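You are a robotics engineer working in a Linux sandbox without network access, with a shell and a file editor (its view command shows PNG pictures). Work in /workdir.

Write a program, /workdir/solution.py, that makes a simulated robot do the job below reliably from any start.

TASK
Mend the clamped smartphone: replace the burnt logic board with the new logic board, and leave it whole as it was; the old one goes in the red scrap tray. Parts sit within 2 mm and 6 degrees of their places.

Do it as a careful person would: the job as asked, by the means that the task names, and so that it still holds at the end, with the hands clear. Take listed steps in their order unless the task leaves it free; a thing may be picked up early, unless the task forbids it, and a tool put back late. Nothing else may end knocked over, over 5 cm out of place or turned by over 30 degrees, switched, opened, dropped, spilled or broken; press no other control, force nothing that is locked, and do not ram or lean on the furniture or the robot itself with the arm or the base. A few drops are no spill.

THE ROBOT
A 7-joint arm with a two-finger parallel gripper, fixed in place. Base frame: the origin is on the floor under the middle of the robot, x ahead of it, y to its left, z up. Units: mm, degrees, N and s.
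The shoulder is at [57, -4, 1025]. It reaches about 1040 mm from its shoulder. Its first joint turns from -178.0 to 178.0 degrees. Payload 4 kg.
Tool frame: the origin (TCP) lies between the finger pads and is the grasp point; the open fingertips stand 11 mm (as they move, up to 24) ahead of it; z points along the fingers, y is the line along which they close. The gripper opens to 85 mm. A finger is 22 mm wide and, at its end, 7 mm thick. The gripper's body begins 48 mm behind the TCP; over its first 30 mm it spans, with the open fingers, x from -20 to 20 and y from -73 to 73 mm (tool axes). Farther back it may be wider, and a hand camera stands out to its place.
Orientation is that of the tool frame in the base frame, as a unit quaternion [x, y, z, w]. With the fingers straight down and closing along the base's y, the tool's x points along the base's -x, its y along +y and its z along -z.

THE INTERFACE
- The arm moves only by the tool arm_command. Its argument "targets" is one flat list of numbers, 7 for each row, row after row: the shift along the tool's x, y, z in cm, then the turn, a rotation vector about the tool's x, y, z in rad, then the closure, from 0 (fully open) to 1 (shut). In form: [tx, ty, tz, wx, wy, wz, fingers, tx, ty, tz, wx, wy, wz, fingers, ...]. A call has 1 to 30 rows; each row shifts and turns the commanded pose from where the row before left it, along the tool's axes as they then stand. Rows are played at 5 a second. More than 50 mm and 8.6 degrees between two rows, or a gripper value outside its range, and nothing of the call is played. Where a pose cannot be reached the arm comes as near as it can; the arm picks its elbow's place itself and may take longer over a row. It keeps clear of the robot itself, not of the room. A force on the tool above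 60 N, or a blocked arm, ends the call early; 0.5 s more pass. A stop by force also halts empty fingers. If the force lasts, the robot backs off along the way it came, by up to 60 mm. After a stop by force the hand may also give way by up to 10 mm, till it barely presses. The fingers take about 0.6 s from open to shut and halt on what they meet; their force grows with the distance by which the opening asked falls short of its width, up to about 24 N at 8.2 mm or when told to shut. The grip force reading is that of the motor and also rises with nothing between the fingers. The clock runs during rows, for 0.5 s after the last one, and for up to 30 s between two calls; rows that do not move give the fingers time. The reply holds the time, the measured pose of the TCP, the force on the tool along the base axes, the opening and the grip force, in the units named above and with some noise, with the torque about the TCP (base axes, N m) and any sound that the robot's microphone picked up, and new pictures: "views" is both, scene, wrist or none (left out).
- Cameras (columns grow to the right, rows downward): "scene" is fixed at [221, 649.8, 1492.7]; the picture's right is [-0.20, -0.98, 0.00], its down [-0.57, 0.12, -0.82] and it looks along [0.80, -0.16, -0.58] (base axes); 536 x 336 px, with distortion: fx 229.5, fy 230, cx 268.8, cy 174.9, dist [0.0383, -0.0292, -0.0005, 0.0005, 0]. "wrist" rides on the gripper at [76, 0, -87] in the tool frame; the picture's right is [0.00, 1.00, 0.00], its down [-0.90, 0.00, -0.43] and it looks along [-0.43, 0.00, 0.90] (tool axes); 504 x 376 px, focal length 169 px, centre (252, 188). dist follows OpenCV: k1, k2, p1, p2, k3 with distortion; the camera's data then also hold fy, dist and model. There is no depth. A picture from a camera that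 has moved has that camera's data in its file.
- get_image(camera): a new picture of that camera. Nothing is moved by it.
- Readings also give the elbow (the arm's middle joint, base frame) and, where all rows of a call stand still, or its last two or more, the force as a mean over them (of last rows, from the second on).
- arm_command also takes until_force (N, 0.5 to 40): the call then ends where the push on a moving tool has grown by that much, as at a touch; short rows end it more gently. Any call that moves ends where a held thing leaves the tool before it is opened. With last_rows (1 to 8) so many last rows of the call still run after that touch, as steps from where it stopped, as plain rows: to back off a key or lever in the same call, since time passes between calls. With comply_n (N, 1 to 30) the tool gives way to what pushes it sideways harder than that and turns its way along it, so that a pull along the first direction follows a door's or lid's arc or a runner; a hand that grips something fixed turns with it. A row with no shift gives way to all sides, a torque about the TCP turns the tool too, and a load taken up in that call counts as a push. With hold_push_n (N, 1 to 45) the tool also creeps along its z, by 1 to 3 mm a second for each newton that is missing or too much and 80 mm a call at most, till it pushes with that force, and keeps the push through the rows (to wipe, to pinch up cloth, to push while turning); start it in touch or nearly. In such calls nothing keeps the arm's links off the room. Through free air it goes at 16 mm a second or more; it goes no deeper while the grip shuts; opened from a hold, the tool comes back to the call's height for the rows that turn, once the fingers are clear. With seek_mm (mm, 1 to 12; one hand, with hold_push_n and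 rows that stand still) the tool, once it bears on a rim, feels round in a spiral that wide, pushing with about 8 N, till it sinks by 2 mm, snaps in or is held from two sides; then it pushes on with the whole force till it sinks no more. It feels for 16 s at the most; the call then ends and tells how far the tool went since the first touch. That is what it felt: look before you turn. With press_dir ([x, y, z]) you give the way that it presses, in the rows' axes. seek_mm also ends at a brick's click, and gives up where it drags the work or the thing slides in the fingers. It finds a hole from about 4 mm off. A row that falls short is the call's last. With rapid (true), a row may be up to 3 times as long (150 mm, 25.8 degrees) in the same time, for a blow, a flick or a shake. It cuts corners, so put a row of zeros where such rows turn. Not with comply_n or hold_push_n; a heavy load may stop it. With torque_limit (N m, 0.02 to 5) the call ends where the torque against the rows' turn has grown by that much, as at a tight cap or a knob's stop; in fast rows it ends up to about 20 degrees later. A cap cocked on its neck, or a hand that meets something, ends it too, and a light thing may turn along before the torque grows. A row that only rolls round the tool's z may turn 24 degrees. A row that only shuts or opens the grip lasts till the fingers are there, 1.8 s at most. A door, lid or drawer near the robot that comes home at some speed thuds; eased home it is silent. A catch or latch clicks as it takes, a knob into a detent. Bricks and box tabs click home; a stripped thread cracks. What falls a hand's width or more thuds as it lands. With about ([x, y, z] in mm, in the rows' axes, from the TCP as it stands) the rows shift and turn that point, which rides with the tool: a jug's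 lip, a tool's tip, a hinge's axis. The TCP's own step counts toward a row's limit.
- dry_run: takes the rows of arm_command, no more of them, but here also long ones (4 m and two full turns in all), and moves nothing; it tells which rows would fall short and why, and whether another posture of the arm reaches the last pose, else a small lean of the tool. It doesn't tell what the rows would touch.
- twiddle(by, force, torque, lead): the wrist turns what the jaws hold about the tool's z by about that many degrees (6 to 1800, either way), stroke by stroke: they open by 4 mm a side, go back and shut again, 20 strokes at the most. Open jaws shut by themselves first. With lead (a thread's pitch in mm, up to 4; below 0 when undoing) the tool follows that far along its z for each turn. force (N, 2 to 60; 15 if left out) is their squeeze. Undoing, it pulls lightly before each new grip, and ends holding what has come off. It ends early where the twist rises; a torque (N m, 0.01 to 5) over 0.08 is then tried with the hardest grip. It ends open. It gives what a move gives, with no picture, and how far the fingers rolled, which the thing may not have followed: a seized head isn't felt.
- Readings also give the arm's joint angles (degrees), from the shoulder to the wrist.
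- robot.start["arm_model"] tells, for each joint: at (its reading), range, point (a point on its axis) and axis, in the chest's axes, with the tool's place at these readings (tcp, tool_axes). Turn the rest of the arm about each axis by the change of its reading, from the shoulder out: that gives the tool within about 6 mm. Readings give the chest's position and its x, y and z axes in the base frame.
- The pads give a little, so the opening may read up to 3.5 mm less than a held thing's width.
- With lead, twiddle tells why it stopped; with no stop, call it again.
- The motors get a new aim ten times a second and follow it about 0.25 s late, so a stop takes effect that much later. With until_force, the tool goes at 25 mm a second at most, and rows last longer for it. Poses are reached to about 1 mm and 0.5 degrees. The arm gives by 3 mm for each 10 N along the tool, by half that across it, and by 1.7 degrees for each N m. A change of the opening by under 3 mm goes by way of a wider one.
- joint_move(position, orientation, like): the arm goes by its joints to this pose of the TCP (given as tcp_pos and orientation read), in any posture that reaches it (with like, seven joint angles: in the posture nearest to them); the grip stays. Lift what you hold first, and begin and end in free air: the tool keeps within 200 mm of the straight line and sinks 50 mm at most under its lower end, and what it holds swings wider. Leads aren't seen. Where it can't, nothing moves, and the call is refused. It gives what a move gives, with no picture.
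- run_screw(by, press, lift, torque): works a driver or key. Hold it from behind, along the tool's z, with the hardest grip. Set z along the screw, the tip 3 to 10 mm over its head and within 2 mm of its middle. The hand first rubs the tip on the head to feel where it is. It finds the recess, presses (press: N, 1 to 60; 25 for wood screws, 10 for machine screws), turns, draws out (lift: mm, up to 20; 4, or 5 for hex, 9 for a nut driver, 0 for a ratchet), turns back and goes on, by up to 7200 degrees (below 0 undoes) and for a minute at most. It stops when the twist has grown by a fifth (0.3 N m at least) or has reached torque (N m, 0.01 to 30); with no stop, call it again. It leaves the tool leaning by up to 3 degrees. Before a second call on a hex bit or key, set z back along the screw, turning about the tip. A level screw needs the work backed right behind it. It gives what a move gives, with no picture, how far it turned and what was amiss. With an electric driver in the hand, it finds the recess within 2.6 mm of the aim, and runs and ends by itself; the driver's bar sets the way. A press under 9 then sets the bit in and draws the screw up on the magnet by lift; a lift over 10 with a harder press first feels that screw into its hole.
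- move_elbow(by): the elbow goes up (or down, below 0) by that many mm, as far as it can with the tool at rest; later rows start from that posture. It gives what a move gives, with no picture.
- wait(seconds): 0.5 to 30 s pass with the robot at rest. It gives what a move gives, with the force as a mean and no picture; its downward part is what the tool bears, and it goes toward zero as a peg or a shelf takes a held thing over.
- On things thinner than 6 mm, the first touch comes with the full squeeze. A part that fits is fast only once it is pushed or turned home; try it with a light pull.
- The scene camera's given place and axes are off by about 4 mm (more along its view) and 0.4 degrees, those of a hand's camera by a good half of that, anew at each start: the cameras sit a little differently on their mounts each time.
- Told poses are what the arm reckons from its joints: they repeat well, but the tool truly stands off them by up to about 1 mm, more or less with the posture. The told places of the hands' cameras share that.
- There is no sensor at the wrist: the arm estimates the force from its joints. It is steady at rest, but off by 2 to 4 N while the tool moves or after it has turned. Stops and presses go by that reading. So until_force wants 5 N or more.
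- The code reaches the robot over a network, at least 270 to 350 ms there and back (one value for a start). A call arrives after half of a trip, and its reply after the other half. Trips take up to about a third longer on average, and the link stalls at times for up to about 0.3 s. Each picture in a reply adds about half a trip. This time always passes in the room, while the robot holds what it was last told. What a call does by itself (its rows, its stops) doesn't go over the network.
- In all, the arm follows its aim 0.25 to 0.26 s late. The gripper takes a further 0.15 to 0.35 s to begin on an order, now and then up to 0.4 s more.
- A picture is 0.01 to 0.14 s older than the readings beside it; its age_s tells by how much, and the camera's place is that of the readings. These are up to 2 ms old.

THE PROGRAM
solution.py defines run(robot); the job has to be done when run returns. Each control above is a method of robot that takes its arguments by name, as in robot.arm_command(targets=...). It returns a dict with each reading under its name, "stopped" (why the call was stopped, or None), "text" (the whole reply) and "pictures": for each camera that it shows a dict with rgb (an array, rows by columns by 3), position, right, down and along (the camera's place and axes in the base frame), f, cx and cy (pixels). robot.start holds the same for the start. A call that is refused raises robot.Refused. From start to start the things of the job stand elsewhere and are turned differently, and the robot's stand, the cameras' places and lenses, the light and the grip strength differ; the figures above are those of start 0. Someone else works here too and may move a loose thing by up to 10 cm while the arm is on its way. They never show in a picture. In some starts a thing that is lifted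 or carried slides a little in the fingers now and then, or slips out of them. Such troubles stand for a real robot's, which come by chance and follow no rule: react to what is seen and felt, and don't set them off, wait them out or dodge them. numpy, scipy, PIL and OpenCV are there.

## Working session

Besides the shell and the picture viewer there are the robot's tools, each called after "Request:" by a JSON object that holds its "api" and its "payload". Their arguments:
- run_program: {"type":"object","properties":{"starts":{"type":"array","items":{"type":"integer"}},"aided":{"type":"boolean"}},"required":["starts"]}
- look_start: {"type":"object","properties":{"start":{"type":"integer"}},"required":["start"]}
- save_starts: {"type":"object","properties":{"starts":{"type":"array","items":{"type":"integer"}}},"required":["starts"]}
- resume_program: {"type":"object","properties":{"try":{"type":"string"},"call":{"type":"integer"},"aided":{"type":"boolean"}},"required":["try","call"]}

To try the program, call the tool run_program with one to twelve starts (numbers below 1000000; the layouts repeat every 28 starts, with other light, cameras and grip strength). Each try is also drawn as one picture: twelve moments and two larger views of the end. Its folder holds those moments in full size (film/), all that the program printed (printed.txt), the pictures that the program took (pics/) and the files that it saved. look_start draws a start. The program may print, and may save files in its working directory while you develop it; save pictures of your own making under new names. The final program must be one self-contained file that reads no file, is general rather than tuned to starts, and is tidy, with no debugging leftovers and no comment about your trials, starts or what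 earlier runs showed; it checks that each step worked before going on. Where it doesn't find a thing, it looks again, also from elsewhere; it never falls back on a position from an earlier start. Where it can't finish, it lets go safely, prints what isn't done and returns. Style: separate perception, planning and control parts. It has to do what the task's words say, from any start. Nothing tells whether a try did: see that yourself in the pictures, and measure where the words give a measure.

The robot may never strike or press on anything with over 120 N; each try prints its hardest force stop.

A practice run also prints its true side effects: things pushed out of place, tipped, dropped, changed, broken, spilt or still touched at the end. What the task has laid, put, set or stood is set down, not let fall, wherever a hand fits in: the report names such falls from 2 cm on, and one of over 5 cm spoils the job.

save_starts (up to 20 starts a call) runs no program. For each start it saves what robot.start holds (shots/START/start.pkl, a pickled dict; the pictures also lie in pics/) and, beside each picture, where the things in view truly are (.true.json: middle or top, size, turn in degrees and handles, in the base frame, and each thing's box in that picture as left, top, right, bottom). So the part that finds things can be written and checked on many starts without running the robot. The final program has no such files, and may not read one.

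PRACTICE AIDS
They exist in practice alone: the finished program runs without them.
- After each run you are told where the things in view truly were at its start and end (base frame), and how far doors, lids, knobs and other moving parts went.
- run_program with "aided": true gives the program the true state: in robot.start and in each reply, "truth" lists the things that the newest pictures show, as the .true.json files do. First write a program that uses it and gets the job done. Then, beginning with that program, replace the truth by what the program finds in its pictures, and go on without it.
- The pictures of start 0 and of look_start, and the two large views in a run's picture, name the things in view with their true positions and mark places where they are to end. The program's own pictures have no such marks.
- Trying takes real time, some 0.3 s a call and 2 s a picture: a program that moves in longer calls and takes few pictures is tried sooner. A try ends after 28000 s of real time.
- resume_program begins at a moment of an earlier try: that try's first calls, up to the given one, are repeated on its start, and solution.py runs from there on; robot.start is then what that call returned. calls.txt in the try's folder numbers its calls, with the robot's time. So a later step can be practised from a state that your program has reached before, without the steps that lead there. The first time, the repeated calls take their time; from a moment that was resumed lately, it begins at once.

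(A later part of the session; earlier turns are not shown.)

```bash
cd /workdir && ls && wc -l src/*.py dev/*.py && cat src/a_geometry.py src/b_shapes.py
```

```text
dev
pics
runs
shots
solution.py
src
start0
  101 src/a_geometry.py
   85 src/b_shapes.py
  343 src/c_perception.py
  137 src/d_planning.py
  113 src/e_arm.py
  420 src/f_job.py
   76 dev/cal.py
   23 dev/e1.py
   23 dev/e2.py
   28 dev/e3.py
   19 dev/e4.py
   40 dev/e5.py
   27 dev/e6.py
   25 dev/e7.py
    9 dev/e8.py
   21 dev/e9.py
   36 dev/edges.py
  127 dev/lib.py
   50 dev/log.py
   18 dev/meas.py
   15 dev/survey.py
   38 dev/t.py
   10 dev/v.py
 1784 total
"""Replace the logic board of a clamped smartphone.

The phone is opened layer by layer (shell, guard, ribbon), the burnt board goes
into the scrap tray, and the new board and the three layers go back in.  Every
place comes from the wrist camera and from touch.

Units are mm, degrees and N.  A pose is a 4 x 4 matrix in the base frame.  The
frame of a part lies in the middle of its underside, with x toward the camera
end of the phone and z up.
"""
from dataclasses import dataclass, replace

import cv2
import numpy as np
from scipy.optimize import least_squares
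from scipy.spatial.transform import Rotation

inv = np.linalg.inv


class GiveUp(Exception):
    """The job cannot be carried on."""


# =============================================================================
# Geometry
# =============================================================================

def pose(x=0.0, y=0.0, z=0.0, yaw=0.0, pitch=0.0, roll=0.0):
    result = np.eye(4)
    result[:3, :3] = Rotation.from_euler("ZYX", [yaw, pitch, roll], degrees=True).as_matrix()
    result[:3, 3] = x, y, z
    return result


def from_twist(twist):
    """The pose for three shifts and a rotation vector in degrees."""
    result = np.eye(4)
    result[:3, :3] = Rotation.from_rotvec(np.radians(twist[3:6])).as_matrix()
    result[:3, 3] = twist[:3]
    return result


def to_twist(frame):
    return np.r_[frame[:3, 3], np.degrees(Rotation.from_matrix(frame[:3, :3]).as_rotvec())]


def apply(frame, points):
    return np.asarray(points, float) @ frame[:3, :3].T + frame[:3, 3]


def heading(frame):
    return np.degrees(np.arctan2(frame[1, 0], frame[0, 0]))


def tilt(frame):
    return np.degrees(np.arccos(np.clip(abs(frame[2, 2]), 0, 1)))


def wrap(angle):
    return (angle + 180) % 360 - 180


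def levelled(frame, z=None):
    return pose(frame[0, 3], frame[1, 3], frame[2, 3] if z is None else z, heading(frame))


def raised(frame, by):
    return pose(z=by) @ frame


def at_height(frame, z):
    return raised(frame, z - frame[2, 3])


def apart(a, b):
    """Horizontal distance between two poses."""
    return np.linalg.norm(a[:2, 3] - b[:2, 3])


def pointing_down(x, y, z, yaw, pitch=0.0):
    """Tool pose with the fingers down, its x along yaw, leaning about its y."""
    return pose(x, y, z, yaw, roll=180) @ pose(pitch=pitch)


FINGER_HALF_WIDTH = 11.0
FULL_OPENING = 85.0
CAMERA_IN_TOOL = (76.0, 0.0, -87.0)


def fingertip(opening):
    """How far the fingertips stand ahead of the TCP at this opening."""
    return float(np.interp(opening, [0, 10, 24, 36, 48, 58, 70, 78, 85.3],
                           [24.9, 25.2, 24.8, 23.9, 22.3, 20.3, 17.3, 14.7, 11.8]))


def lowest_point(tool, opening):
    """Height of the lowest corner of the fingertips."""
    return apply(tool, [[x, 0, fingertip(opening)] for x in (-FINGER_HALF_WIDTH, FINGER_HALF_WIDTH)])[:, 2].min()


# =============================================================================
# What the things look like
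# =============================================================================

def edge(xy, normals, z, weight):
    """Points along an edge, as rows of x, y, z, the level normal and a weight."""
    count = len(xy)
    return np.c_[xy, np.full(count, z), np.broadcast_to(normals, (count, 2)), np.full(count, weight)]


def box(x0, x1, y0, y1, z, corner=1.0, sides="WESN", weight=1.0):
    """The straight sides of a rectangle: W and E end it in x, S and N in y."""
    def along(a, b):
        return np.linspace(a + corner, b - corner, max(3, int((b - a - 2 * corner) / 2) + 1))
    lines = {"W": ([(x0, y) for y in along(y0, y1)], (-1, 0)), "E": ([(x1, y) for y in along(y0, y1)], (1, 0)),
             "S": ([(x, y0) for x in along(x0, x1)], (0, -1)), "N": ([(x, y1) for x in along(x0, x1)], (0, 1))}
    return [edge(*lines[side], z, weight) for side in sides]


def disc(x, y, radius, z, weight=1.0):
    angles = np.linspace(0, 2 * np.pi, 12, endpoint=False)
    normals = np.c_[np.cos(angles), np.sin(angles)]
    return [edge([x, y] + radius * normals, normals, z, weight)]


def ramp(values, low, high):
    return np.clip((values - low) / (high - low), 0, 1)


def tint(rgb, colour):
    """How well each pixel fits a colour, from 0 to 1, whatever its brightness."""
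    red, green, blue = np.moveaxis(np.log(rgb.astype(np.float32) + 8), -1, 0)
    if colour == "blue":
        return ramp(blue - red, 0.2, 0.35) * ramp(blue - green, 0.03, 0.12)
    if colour == "red":
        return ramp(red - green, 0.35, 0.5) * ramp(blue - green, -0.45, -0.3)
    if colour == "green":
        return ramp(green - red, 0.03, 0.18) * ramp(green - blue, 0.0, 0.1)
    if colour == "orange":
        return ramp(red - blue, 0.45, 0.8) * ramp(green - blue, 0.2, 0.4) * ramp(red - green, 0.08, 0.2)
    if colour == "wood":
        return ramp(green - blue, 0.15, 0.35) * ramp(green - red, -0.45, -0.35)
    return ramp(blue - red, -0.12, 0.02) * ramp(red - blue, -0.5, -0.35)


class Shape:
    """A thing as the camera knows it: its edges and where it shows its colour."""

    def __init__(self, name, size, face, colour, patches, edges):
        self.name, self.size, self.face, self.colour, self.edges = name, size, face, colour, edges
        table = np.concatenate(edges)
        self.points, self.weights = table[:, :3], table[:, 5]
        self.normals = np.c_[table[:, 3:5], np.zeros(len(table))]
        self.coloured = np.array([(x, y, face) for x0, x1, y0, y1 in patches
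                                  for x in np.arange(x0, x1 + 0.1, 2) for y in np.arange(y0, y1 + 0.1, 2)])
        self.radius = np.hypot(size[0], size[1]) / 2


SHELL = Shape("back shell", (122, 58, 8.3), 8.3, "blue", [(-56, 44, -24, 24)],
              box(-60.8, 60.8, -28.8, 28.8, 8.3, corner=8) + disc(51.3, 13.7, 3.8, 8.5, weight=2) + disc(51.3, 3.9, 1.7, 8.3))

GUARD = Shape("board guard", (36, 51, 4), 4, "slate", [(-15, 5, 2, 22), (-16, -13, -22, 0), (10, 16, -22, 6)],
              box(-18.2, 18.3, -25.5, 25.5, 3.8, corner=3, weight=0.4)
              + box(-10.1, 6.6, -18.6, -2.1, 4, weight=2) + disc(12.2, 13.4, 4, 3.8, weight=1.5))

RIBBON = Shape("ribbon connector", (82, 12, 3), 2.6, "orange", [(-31, 31, -4, 4)],
               box(-33, 33, -5.1, 5.1, 2.6, sides="SN", weight=0.5) + box(-33, 33, -5, 5, 2.8, sides="WE", weight=2)
               + box(-41.1, -33, -6.1, 6.1, 3, sides="WSN") + box(33, 41.1, -6.1, 6.1, 3.2, sides="ESN"))

BOARD = Shape("logic board", (36, 51, 5), 2.4, "green", [(-16, -10, -23, -8), (12, 16, -18, 6), (-2, 6, 13, 23)],
              box(-18.3, 14, -25.4, 25.4, 2.4, sides="WSN") + box(-18, 18.2, -20.4, 20.4, 2.4, sides="E")
              + box(-7.1, 10, -21, -3, 4) + box(-15.4, -4.1, 13, 22, 4, weight=1.5)
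              + box(-6.1, 2.9, 1, 10, 3.5, weight=0.5) + box(6.9, 16.2, 9, 18.3, 5, weight=0.5)
              + box(-17, -10.6, -5.1, 5.1, 2.7))

TRAY = Shape("scrap tray", (90, 110, 18), 18, "red", [(-40, 40, -50, 50)], box(-45, 45, -55, 55, 18, corner=8))

BLOCK = Shape("board block", (80, 90, 16), 7.3, "wood", [(-38, -30, -42, 42), (30, 38, -42, 42)],
              box(-40, 40, -45, 45, 7.3, corner=3))

# The clamp's frame lies on the bench under the middle of the phone.
CLAMP_SIZE = (190, 78, 28)
TRAY_FLOOR = 4.0
```

```bash
cd /workdir && cat src/c_perception.py
```

```text
# =============================================================================
# Perception
# =============================================================================

class Mount:
    """How the wrist camera truly sits against its told pose."""

    def __init__(self):
        self.error = np.eye(4)


class View:
    """One wrist picture, with the poses of the camera and of the tool."""

    def __init__(self, picture, tool, opening, mount):
        self.rgb, self.tool, self.mount = picture["rgb"], tool, mount
        self.focal = picture["f"]
        self.centre = np.array([picture["cx"], picture["cy"]]) - 0.5
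        left, _, right = np.linalg.svd(np.column_stack([picture[k] for k in ("right", "down", "along")]))
        self.told = pose(*picture["position"])
        self.told[:3, :3] = left @ right
        self.shade = blur(np.sqrt(self.rgb.astype(np.float32) + 10), 0.6)
        self.clear = self._clear_of_fingers(opening)

    @property
    def camera(self):
        return self.told @ self.mount.error

    def project(self, points, camera=None):
        local = apply(inv(self.camera if camera is None else camera), points)
        return local[..., :2] / np.maximum(local[..., 2:], 1.0) * self.focal + self.centre

    def on_plane(self, pixels, z, camera=None):
        """Where the rays of these pixels meet the level plane at height z."""
        camera = self.camera if camera is None else camera
        flat = (np.asarray(pixels, float) - self.centre) / self.focal
        rays = np.concatenate([flat, np.ones(flat.shape[:-1] + (1,))], -1) @ camera[:3, :3].T
        return camera[:3, 3] + rays * ((z - camera[2, 3]) / np.minimum(rays[..., 2], -1e-3))[..., None]

    def shows(self, pixels):
        return sample(self.clear, pixels, cv2.INTER_NEAREST) > 0

    def top_view(self, grid):
        """The picture laid on a level grid of points, and where it is valid."""
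        pixels = self.project(grid)
        magnification = np.minimum(*(np.linalg.norm(np.gradient(pixels, axis=a), axis=-1) for a in (0, 1)))
        return sample(self.rgb, pixels, cv2.INTER_CUBIC), self.shows(pixels) & (magnification > 0.3)

    def _clear_of_fingers(self, opening):
        height, width = self.rgb.shape[:2]
        mask = np.zeros((height, width), np.uint8)
        mask[2:int(0.765 * height), 2:-2] = 1
        tip = fingertip(opening) + 1
        for side in (-1, 1):
            near, far, outer = self.project(apply(self.tool, [
                [FINGER_HALF_WIDTH + 1, side * (opening / 2 - 0.7), tip],
                [-FINGER_HALF_WIDTH, side * (opening / 2 - 0.7), tip],
                [FINGER_HALF_WIDTH + 1, side * (opening / 2 + 9), tip]]))
            outline = [outer, near, far, (far[0], height), outer + (side * width, height), outer + (side * width, 0.6 * width)]
            cv2.fillPoly(mask, [np.round(outline).astype(np.int32)], 0)
        return mask


def sample(image, pixels, method=cv2.INTER_LINEAR):
    """The image's values at pixel positions given in an array of any shape."""
    pixels = np.clip(np.asarray(pixels, np.float32), -1e4, 1e4)
    table = pixels if pixels.ndim == 3 else pixels.reshape(1, -1, 2)
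    values = cv2.remap(image, table, None, method)
    return values.reshape(pixels.shape[:-1] + image.shape[2:])


def blur(image, sigma):
    return cv2.GaussianBlur(image, (0, 0), sigma)


def level_grid(frame, half_x, half_y, step=1.0):
    """Points on the xy plane of a frame, as rows (y) and columns (x)."""
    x, y = np.meshgrid(np.arange(-half_x, half_x + 0.1, step), np.arange(-half_y, half_y + 0.1, step))
    return apply(frame, np.stack([x, y, np.zeros_like(x)], -1))


# How far a thing may be off its expected pose: x, y, z in mm and three turns in degrees.
LYING = (3, 3, 0.01, 0.01, 0.01, 3)
LYING_AT_ANY_HEIGHT = (4, 4, 6, 0.01, 0.01, 4)
ANYHOW = (4, 4, 6, 6, 6, 4)
HELD = (2, 1, 0.3, 0.3, 0.5, 1.5)
SLID = (5, 1, 3, 2, 10, 5)


@dataclass
class Fit:
    """A thing's pose and the evidence for it, each from 0 to 1."""
    pose: np.ndarray
    edges: float
    colour: float
    seen: float

    @property
    def good(self):
        return self.seen > 0.4 and (self.edges > 0.75 or (self.edges > 0.62 and self.colour > 0.3))

    @property
    def score(self):
        return (self.edges + 0.4 * self.colour) * min(1.0, self.seen / 0.7)


@dataclass
class Matches:
    """For each edge point of a shape, the nearest clear edge in a picture."""
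    pixels: np.ndarray
    across: np.ndarray
    offset: np.ndarray
    strength: np.ndarray
    visible: np.ndarray


def edge_matches(shape, frame, view, reach):
    """Pair the shape's edge points with the picture's edges up to reach pixels away."""
    start = view.project(apply(frame, shape.points))
    along = view.project(apply(frame, shape.points + 0.5 * np.cross([0, 0, 1], shape.normals))) - start
    along /= np.maximum(np.linalg.norm(along, axis=1, keepdims=True), 1e-6)
    across = along[:, ::-1] * [-1, 1]
    rows = np.arange(len(start))

    steps = np.arange(-reach - 1.5, reach + 1.51, 0.25)
    line = start[:, None] + steps[None, :, None] * across[:, None]
    strips = np.stack([sample(view.shade, line + d * along[:, None]) for d in (-1, 0, 1)])
    profile = strips.mean(0)
    slope = np.linalg.norm(profile[:, 4:] - profile[:, :-4], axis=-1)
    steps = steps[2:-2]
    before, here, after = slope[:, :-2], slope[:, 1:-1], slope[:, 2:]
    peaks = (here >= before) & (here > after)
    merit = peaks * np.sqrt(here) * np.exp(-0.5 * (steps[1:-1] / (0.7 * reach)) ** 2)
    best = np.argmax(merit, axis=1)
    b, h, a = before[rows, best], here[rows, best], after[rows, best]
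    offset = steps[1:-1][best] + 0.125 * (b - a) / np.minimum(b - 2 * h + a, -1e-6)
    sideways = np.linalg.norm(strips[2] - strips[0], axis=-1)[rows, best + 3] / 2
    strength = ramp(h, 0.2, 0.7) * ramp(h / (sideways + 0.02), 1.2, 2.5) * peaks[rows, best]
    visible = view.shows(start + 1.5 * across) & view.shows(start - 1.5 * across)
    return Matches(start + offset[:, None] * across, across, offset, strength, visible)


def fit(shape, views, guess, slack, reaches=(4, 3, 2, 1.5, 1.2), pivot=0.0, start=(0, 0, 0, 0, 0, 0)):
    """Refine a pose by laying the shape's edges on those of the pictures.

    slack tells by how much the thing may be off the guess: three shifts along
    its own axes, and three turns about the point at x = pivot.
    """
    slack, twist = np.asarray(slack, float), np.asarray(start, float)
    before, after = guess @ pose(pivot), pose(-pivot)
    for reach in reaches:
        matches = [edge_matches(shape, before @ from_twist(twist) @ after, view, reach) for view in views]

        def misfit(candidate):
            points = apply(before @ from_twist(candidate) @ after, shape.points)
            return np.concatenate([np.sum((view.project(points) - m.pixels) * m.across, axis=1)
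                                   for view, m in zip(views, matches)])

        trust = np.concatenate([shape.weights * m.strength * m.visible for m in matches]) / 0.7 ** 2
        error = misfit(twist)
        jacobian = np.column_stack([(misfit(twist + 0.01 * unit) - error) / 0.01 for unit in np.eye(6)])
        change = np.zeros(6)
        for _ in range(6):
            weights = trust / (1 + ((error + jacobian @ change) / (0.3 * reach)) ** 2)
            normal = jacobian.T @ (weights[:, None] * jacobian) + np.diag(slack ** -2)
            change = -np.linalg.solve(normal, jacobian.T @ (weights * error) + twist * slack ** -2)
        twist = twist + change
    return assess(shape, views, before @ from_twist(twist) @ after)


def best_of(fits):
    """The fit with the most evidence, or None if none is good."""
    return max((f for f in fits if f.good), key=lambda f: f.score, default=None)


def assess(shape, views, frame):
    """The evidence that the thing lies at this pose."""
    found = total = 0.0
    seen = np.zeros(len(shape.points), bool)
    colours = []
    for view in views:
        m = edge_matches(shape, frame, view, 1.5)
        found += np.sum(shape.weights * m.visible * m.strength * (abs(m.offset) < 0.9))
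        total += np.sum(shape.weights * m.visible)
        seen |= m.visible
        pixels = view.project(apply(frame, shape.coloured))
        colours.append(tint(sample(view.rgb, pixels), shape.colour)[view.shows(pixels)])
    colours = np.concatenate(colours)
    return Fit(frame, found / max(total, 1.0), colours.mean() if len(colours) else 0.0,
               np.average(seen, weights=shape.weights))


def search_map(shape, view, grid):
    """Edge direction (at twice its angle, so that its sign drops out) and colour, from above."""
    rgb, valid = view.top_view(grid)
    shade = blur(np.sqrt(rgb.astype(np.float32) + 10), 0.8)
    dx, dy = (cv2.Sobel(shade, cv2.CV_32F, *order, scale=1 / 8) for order in ((1, 0), (0, 1)))
    cosine, sine = (dx * dx - dy * dy).sum(-1), (2 * dx * dy).sum(-1)
    norm = np.hypot(cosine, sine) + 0.06
    layers = np.dstack([cosine / norm, sine / norm, tint(rgb, shape.colour)])
    return layers * cv2.erode(valid.astype(np.uint8), np.ones((5, 5)))[..., None]


def search_template(shape, yaw):
    half = int(shape.radius) + 3
    template = np.zeros((2 * half + 1, 2 * half + 1, 3), np.float32)
    turn = pose(yaw=yaw)
    normals = shape.normals @ turn[:3, :3].T
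    angle = 2 * np.arctan2(normals[:, 1], normals[:, 0])
    share = shape.weights / shape.weights.sum()
    for points, layer, values in ((shape.points, 0, share * np.cos(angle)),
                                  (shape.points, 1, share * np.sin(angle)),
                                  (shape.coloured, 2, 0.5 / len(shape.coloured))):
        x, y = np.round(apply(turn, points)[:, :2] + half).astype(int).T
        np.add.at(template[..., layer], (y, x), values)
    return blur(template, 0.7)


def search(shape, view, around, radius, turn=180, count=4):
    """Rough poses of a level thing within radius mm and turn degrees of a pose, best first."""
    half = int(radius) + int(shape.radius) + 3
    layers = search_map(shape, view, level_grid(raised(around, shape.face), half, half))
    step = min(5.0, 180 / shape.radius)
    yaws = np.arange(-turn, turn + 0.1, step)
    scores = np.stack([cv2.matchTemplate(layers, search_template(shape, yaw), cv2.TM_CCORR) for yaw in yaws])
    poses = []
    for _ in range(count):
        k, y, x = np.unravel_index(np.argmax(scores), scores.shape)
        if scores[k, y, x] < 0.3:
            break
        poses.append(around @ pose(x - int(radius), y - int(radius), yaw=yaws[k]))
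        scores[abs(wrap(yaws - yaws[k])) < 25, max(0, y - 10):y + 11, max(0, x - 10):x + 11] = 0
    return poses


def blue_patches(view):
    """Rough clamp poses for the blue patches that have a phone's shape and red jaws at their ends."""
    mask = ((tint(view.rgb, "blue") > 0.5) & (view.clear > 0)).astype(np.uint8)
    mask = cv2.morphologyEx(mask, cv2.MORPH_OPEN, np.ones((2, 2)))
    red = cv2.dilate(tint(view.rgb, "red"), np.ones((5, 5)))
    eye = view.camera[:3, 3]
    found = []
    for contour in cv2.findContours(mask, cv2.RETR_EXTERNAL, cv2.CHAIN_APPROX_NONE)[0]:
        if cv2.contourArea(contour) < 80:
            continue
        outline = (view.on_plane(contour[:, 0], eye[2] - 100) - eye)[:, :2].astype(np.float32)
        middle, (length, width), yaw = cv2.minAreaRect(outline)
        if length < width:
            length, width, yaw = width, length, yaw + 90
        if not 1.5 < length / max(width, 1e-3) < 2.7 or cv2.contourArea(cv2.convexHull(outline)) < 0.75 * length * width:
            continue
        scale = SHELL.size[0] / length
        top = pose(*(eye + scale * np.r_[middle, -100]), yaw)
        jaws = [sample(red, view.project(apply(top, [[end * x, y, -5] for x in (64, 68) for y in (-10, 0, 10)]))).max()
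                for end in (-1, 1)]
        if max(jaws) > 0.4 and 80 < 100 * scale < 800:
            found.append((sum(jaws) + min(scale, 5) / 5, raised(top, -CLAMP_SIZE[2])))
    return [frame for _, frame in sorted(found, key=lambda item: -item[0])]


def bench_texture(view, grid):
    """The fine grain of the picture laid on the bench, and where it is valid."""
    rgb, valid = view.top_view(grid)
    grey = np.log(cv2.cvtColor(rgb, cv2.COLOR_RGB2GRAY).astype(np.float32) + 10)
    weight = valid.astype(np.float32)
    fine, coarse = (blur(grey * weight, sigma) / np.maximum(blur(weight, sigma), 1e-3) for sigma in (0.8, 4))
    return (fine - coarse) * weight, valid


def match_patch(first, second, y, x, half, reach):
    """Where a patch of the first image lies in the second, or None."""
    outer = half + reach
    scores = cv2.matchTemplate(second[y - outer:y + outer + 1, x - outer:x + outer + 1],
                               first[y - half:y + half + 1, x - half:x + half + 1], cv2.TM_CCOEFF_NORMED)
    row, column = np.unravel_index(scores.argmax(), scores.shape)
    if scores[row, column] < 0.65 or min(row, column) == 0 or max(row, column) == 2 * reach:
        return None
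    s = scores[row - 1:row + 2, column - 1:column + 2]
    cross = (s[2, 2] + s[0, 0] - s[2, 0] - s[0, 2]) / 4
    curvature = np.array([[s[1, 2] + s[1, 0] - 2 * s[1, 1], cross], [cross, s[2, 1] + s[0, 1] - 2 * s[1, 1]]])
    if np.linalg.eigvalsh(curvature).max() > -0.04:
        return None
    fraction = -np.linalg.solve(curvature, [(s[1, 2] - s[1, 0]) / 2, (s[2, 1] - s[0, 1]) / 2])
    return np.array([x + column - reach, y + row - reach]) + fraction


def bench_matches(views, bench, reach, half=12):
    """Pixels of the same bench spots, for each pair of views."""
    grid = level_grid(bench, 240, 170)
    textures = []
    for view in views:
        grain, valid = bench_texture(view, grid)
        rgb = view.top_view(grid)[0]
        valid &= (rgb[..., 0] > rgb[..., 2]) & (tint(rgb, "red") < 0.5)
        textures.append((grain, cv2.erode(valid.astype(np.uint8), np.ones((2 * half + 1,) * 2)) > 0))
    border = half + reach
    spots = [(y, x) for y in range(border, grid.shape[0] - border, 18) for x in range(border, grid.shape[1] - border, 18)]
    pairs = []
    for i, (first, first_valid) in enumerate(textures):
        for j, (second, second_valid) in enumerate(textures[:i]):
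            hits = [((x, y), match_patch(first, second, y, x, half, reach))
                    for y, x in spots if first_valid[y, x] and second_valid[y, x]]
            hits = np.array([hit for hit in hits if hit[1] is not None])
            if len(hits):
                places = apply(bench, np.dstack([hits - [240, 170], np.zeros(hits.shape[:2])]))
                pairs.append((i, j, views[i].project(places[:, 0]), views[j].project(places[:, 1])))
    return pairs


def calibrate(views, bench):
    """Find the camera's mounting error from the bench's grain; return the bench's height, or None."""
    mount = views[0].mount
    unknowns = np.r_[to_twist(mount.error), bench[2, 3], np.zeros(3 * len(views))]
    for reach in (10, 5):
        pairs = bench_matches(views, at_height(bench, unknowns[6]), reach)
        if sum(len(pair[2]) for pair in pairs) < 60:
            return None

        def misfit(x):
            stand_off = x[7:].reshape(-1, 3)
            cameras = [pose(*d) @ view.told @ from_twist(x) for view, d in zip(views, stand_off)]
            errors = [views[j].project(views[i].on_plane(a, x[6], cameras[i]), cameras[j]) - b for i, j, a, b in pairs]
            return np.r_[np.concatenate(errors).ravel(), x[:3] / 30, x[3:6] / 3, stand_off.ravel() / 2]

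        for loss, scale in (("soft_l1", 0.3), ("cauchy", 0.25)):
            solution = least_squares(misfit, unknowns, loss=loss, f_scale=scale, max_nfev=25)
            unknowns = solution.x
        mount.error = from_twist(unknowns)
    return unknowns[6] if np.median(abs(solution.fun)) < 0.35 else None


def doubtful_ground(views, grid):
    """Where the pictures, laid on the bench, disagree: things stand there, or the bench has ended."""
    textures = [bench_texture(view, grid) for view in views]
    mismatch, count = np.zeros(grid.shape[:2]), np.zeros(grid.shape[:2])
    for i, (first, first_valid) in enumerate(textures):
        for second, second_valid in textures[:i]:
            both = cv2.erode((first_valid & second_valid).astype(np.uint8), np.ones((9, 9)))
            mismatch += both * blur((first - second) ** 2, 3) / (blur(first ** 2 + second ** 2, 3) + 0.015 ** 2)
            count += both
    return blur(np.where(count > 0, mismatch / np.maximum(count, 1), 1.0), 3)
```

```bash
cd /workdir && cat src/d_planning.py src/e_arm.py
```

```text
# =============================================================================
# Planning
# =============================================================================

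@dataclass(frozen=True)
class Grip:
    """A way to hold a part.

    The pads meet the part at its x, and the lowest point of the closed
    fingertips stands at its z.  yaw turns the hand from its usual way, in
    which the camera is over the part's -x end.  pitch leans the hand about the
    line on which the fingers close, so that only their corners reach down.
    """
    x: float
    z: float
    pitch: float
    width: float
    opening: float
    squeeze: float = 0.0
    yaw: float = 0.0

    def tool(self, part):
        side = np.sign(self.pitch)
        corner = pose(-FINGER_HALF_WIDTH * side, 0, fingertip(self.width))
        return part @ pose(self.x, yaw=self.yaw) @ pointing_down(3 * side, 0, self.z, 180, self.pitch) @ inv(corner)


@dataclass(eq=False)
class Part:
    """A part of the phone, and what is known of it."""
    name: str
    shape: Shape
    grip: Grip
    home: tuple
    snaps: bool = True
    place: np.ndarray = None
    seat: np.ndarray = None
    held_by: Grip = None
    in_hand: np.ndarray = None

    def grips(self):
        """The grip that fits into the phone first, then others that serve to fetch the part."""
        yield self.grip
        length, width = self.shape.size[:2]
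        x = self.grip.x if self.shape is RIBBON else 0.0
        for pitch in (12, -12, 22, -22, 32, 42):
            for yaw in (0, 180):
                yield replace(self.grip, x=x, z=0.0, pitch=pitch, yaw=yaw, opening=width + 8)
            if length < 70:
                for yaw in (-90, 90):
                    yield Grip(0.0, -1.0, pitch, length + 0.3, length + 10, yaw=yaw)


def phone_parts():
    """The parts, with the x and z of their seats in the clamp's frame."""
    board_grip = Grip(x=-5, z=-0.4, pitch=-15, width=50.8, opening=55.5, squeeze=42)
    return (Part("back shell", SHELL, Grip(x=0, z=1.5, pitch=0, width=58, opening=68), (0, 19.6)),
            Part("board guard", GUARD, Grip(x=-1, z=1.6, pitch=0, width=50.8, opening=60), (39, 22)),
            Part("ribbon connector", RIBBON, Grip(x=36.5, z=-0.2, pitch=-12, width=11.9, opening=16, squeeze=8), (-11, 22)),
            Part("burnt logic board", BOARD, board_grip, (39, 19.5), snaps=False),
            Part("new logic board", BOARD, board_grip, (39, 19.5), snaps=False))


class Workspace:
    """Where the arm can put its hand."""
    ROLL_LIMIT = 150.0

    def __init__(self, start):
        points = np.array(start["arm_model"]["point"]) + start["chest position"]
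        tcp = np.array(start["arm_model"]["tcp"]) + start["chest position"]
        self.shoulder = np.r_[points[0, :2], points[1, 2]]
        self.span = np.linalg.norm(points[3] - points[1]) + np.linalg.norm(points[5] - points[3])
        self.hand = np.linalg.norm(tcp - points[5])

    def wrist(self, tool):
        return apply(tool, [0, 0, -self.hand]) - self.shoulder

    def azimuth(self, frame):
        x, y = frame[:2, 3] - self.shoulder[:2]
        return np.degrees(np.arctan2(y, x))

    def roll(self, tool):
        """About the angle of the last joint at this pose."""
        return wrap(heading(tool) - self.azimuth(tool))

    def allows(self, tool, margin=8.0):
        return np.linalg.norm(self.wrist(tool)) < self.span - margin and abs(self.roll(tool)) < self.ROLL_LIMIT

    def pulled_in(self, tool, margin=15.0):
        """The pose, drawn toward the robot as far as the arm's length demands."""
        x, y, z = self.wrist(tool)
        excess = max(0.0, 1 - np.sqrt(max((self.span - margin) ** 2 - z * z, 0.0)) / np.hypot(x, y))
        return pose(-x * excess, -y * excess) @ tool

    def viewpoint(self, x, y, z, yaw, pitch):
        """The tool pose that puts the camera at x, y, z, or as near as it can get."""
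        return self.pulled_in(pointing_down(x, y, z, yaw, pitch) @ inv(pose(*CAMERA_IN_TOOL)))

    def lookout(self, azimuth):
        """A high pose near the robot from which the camera looks down and outward."""
        x, y, _ = apply(pose(*self.shoulder, azimuth), [420, 0, 0])
        return self.viewpoint(x, y, self.shoulder[2] + 190, azimuth, 25)


class BenchPlan:
    """The bench around the clamp, as a map with one cell to the mm."""
    HALF = (380, 200)

    def __init__(self, clamp, views):
        self.clamp = clamp
        self.doubtful = (doubtful_ground(views, level_grid(clamp, *self.HALF)) > 0.58).astype(np.uint8)

    def paint(self, layer, frame, size):
        corners = np.array([[-1, -1, 0], [1, -1, 0], [1, 1, 0], [-1, 1, 0]]) * size / 2
        cells = apply(inv(self.clamp) @ levelled(frame), corners)[:, :2] + self.HALF
        cv2.fillConvexPoly(layer, np.round(cells).astype(np.int32), 1)

    def rule_out(self, frame, size):
        self.paint(self.doubtful, frame, size)

    def free_spot(self, part, things, workspace):
        """The nearest bare spot where the part can lie, with room for the fingers."""
        taken = np.zeros_like(self.doubtful)
        for frame, size in things:
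            self.paint(taken, frame, size)
        length, width = part.shape.size[:2]
        blocked = cv2.dilate(self.doubtful | taken, np.ones((width + 19, length + 19)), borderValue=1)
        blocked |= cv2.dilate(taken, np.ones((int(part.grip.opening) + 29, length + 39)))
        rows, columns = np.nonzero(blocked[::4, ::4] == 0)
        spots = 4.0 * np.c_[columns, rows] - self.HALF
        for x, y in spots[np.argsort(np.hypot(spots[:, 0] - part.home[0], spots[:, 1]))]:
            spot = self.clamp @ pose(x, y)
            if all(workspace.allows(raised(grip.tool(spot), 45), 20) for grip in (part.grip, part.held_by)):
                return spot
        raise GiveUp(f"there is no free spot on the bench for the {part.name}")


# =============================================================================
# Control: the arm
# =============================================================================

class Setback(Exception):
    """A step went wrong and can be tried again."""


class Arm:
    """Moves, touches and pictures, in terms of poses."""

    def __init__(self, robot, workspace):
        self.robot, self.workspace = robot, workspace
        self.mount = Mount()
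        self.sounds = []
        self.take(robot.start)
        self.aim = self.tool
        self.asked_opening = FULL_OPENING

    def take(self, reply):
        self.reply = reply
        self.tool = pose(*reply["tcp_pos"])
        self.tool[:3, :3] = Rotation.from_quat(reply["orientation"]).as_matrix()
        self.opening = reply["gripper_width"]
        for line in reply["text"].splitlines():
            if line.startswith("heard:"):
                self.sounds += [sound.strip() for sound in line[6:].split(",")]

    @property
    def lowest(self):
        return lowest_point(self.tool, self.opening)

    def view(self):
        return View(self.reply["pictures"]["wrist"], self.tool, self.opening, self.mount)

    def path(self, target, step, turn):
        """Poses from the aim to the target; the hand turns the way its last joint has room for."""
        space, start = self.workspace, self.aim
        joint = self.reply["joint angles"][6]
        spin = (space.roll(target) - (joint + wrap(space.roll(start) - joint))
                + wrap(space.azimuth(target) - space.azimuth(start)))
        if abs(wrap(spin)) < 20:
            spin = wrap(spin)
        lean = to_twist(inv(pose(yaw=spin) @ start) @ target)[3:]
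        shift = target[:3, 3] - start[:3, 3]
        count = int(max(1, np.ceil(np.linalg.norm(shift) / step), np.ceil(np.hypot(spin, 1.3 * np.linalg.norm(lean)) / turn)))
        poses = []
        for share in np.arange(1, count + 1) / count:
            poses.append(pose(yaw=share * spin) @ start @ from_twist(np.r_[0, 0, 0, share * lean]))
            poses[-1][:3, 3] = start[:3, 3] + share * shift
        return poses

    def move(self, target, step=35.0, turn=7.0, opening=None, rest=0, picture=False, **options):
        """Go straight to a pose.  Returns False if a touch ended the move early."""
        if opening is not None:
            self.asked_opening = opening
        closure = float(np.clip(1 - self.asked_opening / FULL_OPENING, 0, 1))
        poses = [self.aim] + self.path(target, step, turn) + [target] * rest
        twists = [to_twist(inv(a) @ b) for a, b in zip(poses, poses[1:])]
        rows = [[*(t[:3] / 10), *np.radians(t[3:]), closure] for t in twists]
        for first in range(0, len(rows), 30):
            if picture and first + 30 >= len(rows):
                options["views"] = "wrist"
            self.take(self.robot.arm_command(targets=[float(v) for row in rows[first:first + 30] for v in row], **options))
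            if self.reply["stopped"]:
                self.aim = self.tool
                if "left the tool" in self.reply["stopped"]:
                    raise Setback("it slipped out of the fingers")
                if "until_force" not in options:
                    raise Setback("the arm was stopped: " + self.reply["stopped"])
                return False
        self.aim = target
        if np.linalg.norm(target[:3, 3] - self.tool[:3, 3]) > 20:
            self.aim = self.tool
            raise Setback("the arm fell short of a pose")
        return True

    def home_in(self, target, tolerance=0.35, tries=3, **options):
        """Go to a pose in free air and trim the aim until the readings agree with it."""
        self.move(target, **options)
        for _ in range(tries):
            error = to_twist(inv(self.tool) @ target)
            if np.linalg.norm(error[:3]) < tolerance and np.linalg.norm(error[3:]) < 0.4:
                break
            self.move(self.aim @ from_twist(0.55 * error))
            self.aim = target

    def lift(self, by, **options):
        return self.move(raised(self.aim, by), **options)

    def feel_down(self, depth, step=1.0, force=5.0):
        """Lower the hand until it touches.  Returns whether it did."""
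        return not self.lift(-depth, step=step, until_force=force)

    def set_opening(self, opening, picture=False):
        self.move(self.aim, opening=opening, rest=3, picture=picture)

    def look(self, target=None, **options):
        self.move(self.aim if target is None else target, rest=1, picture=True, **options)
        return self.view()

    def unfold(self, target):
        """Go by the joints to a high pose, in the posture with the elbow up."""
        space = self.workspace
        like = [space.azimuth(target), 10, 0, 85, 0, 70, space.roll(target)]
        try:
            self.take(self.robot.joint_move(position=target[:3, 3].tolist(), like=[float(a) for a in like],
                                            orientation=Rotation.from_matrix(target[:3, :3]).as_quat().tolist()))
            self.aim = self.tool
        except self.robot.Refused:
            self.move(target)
```

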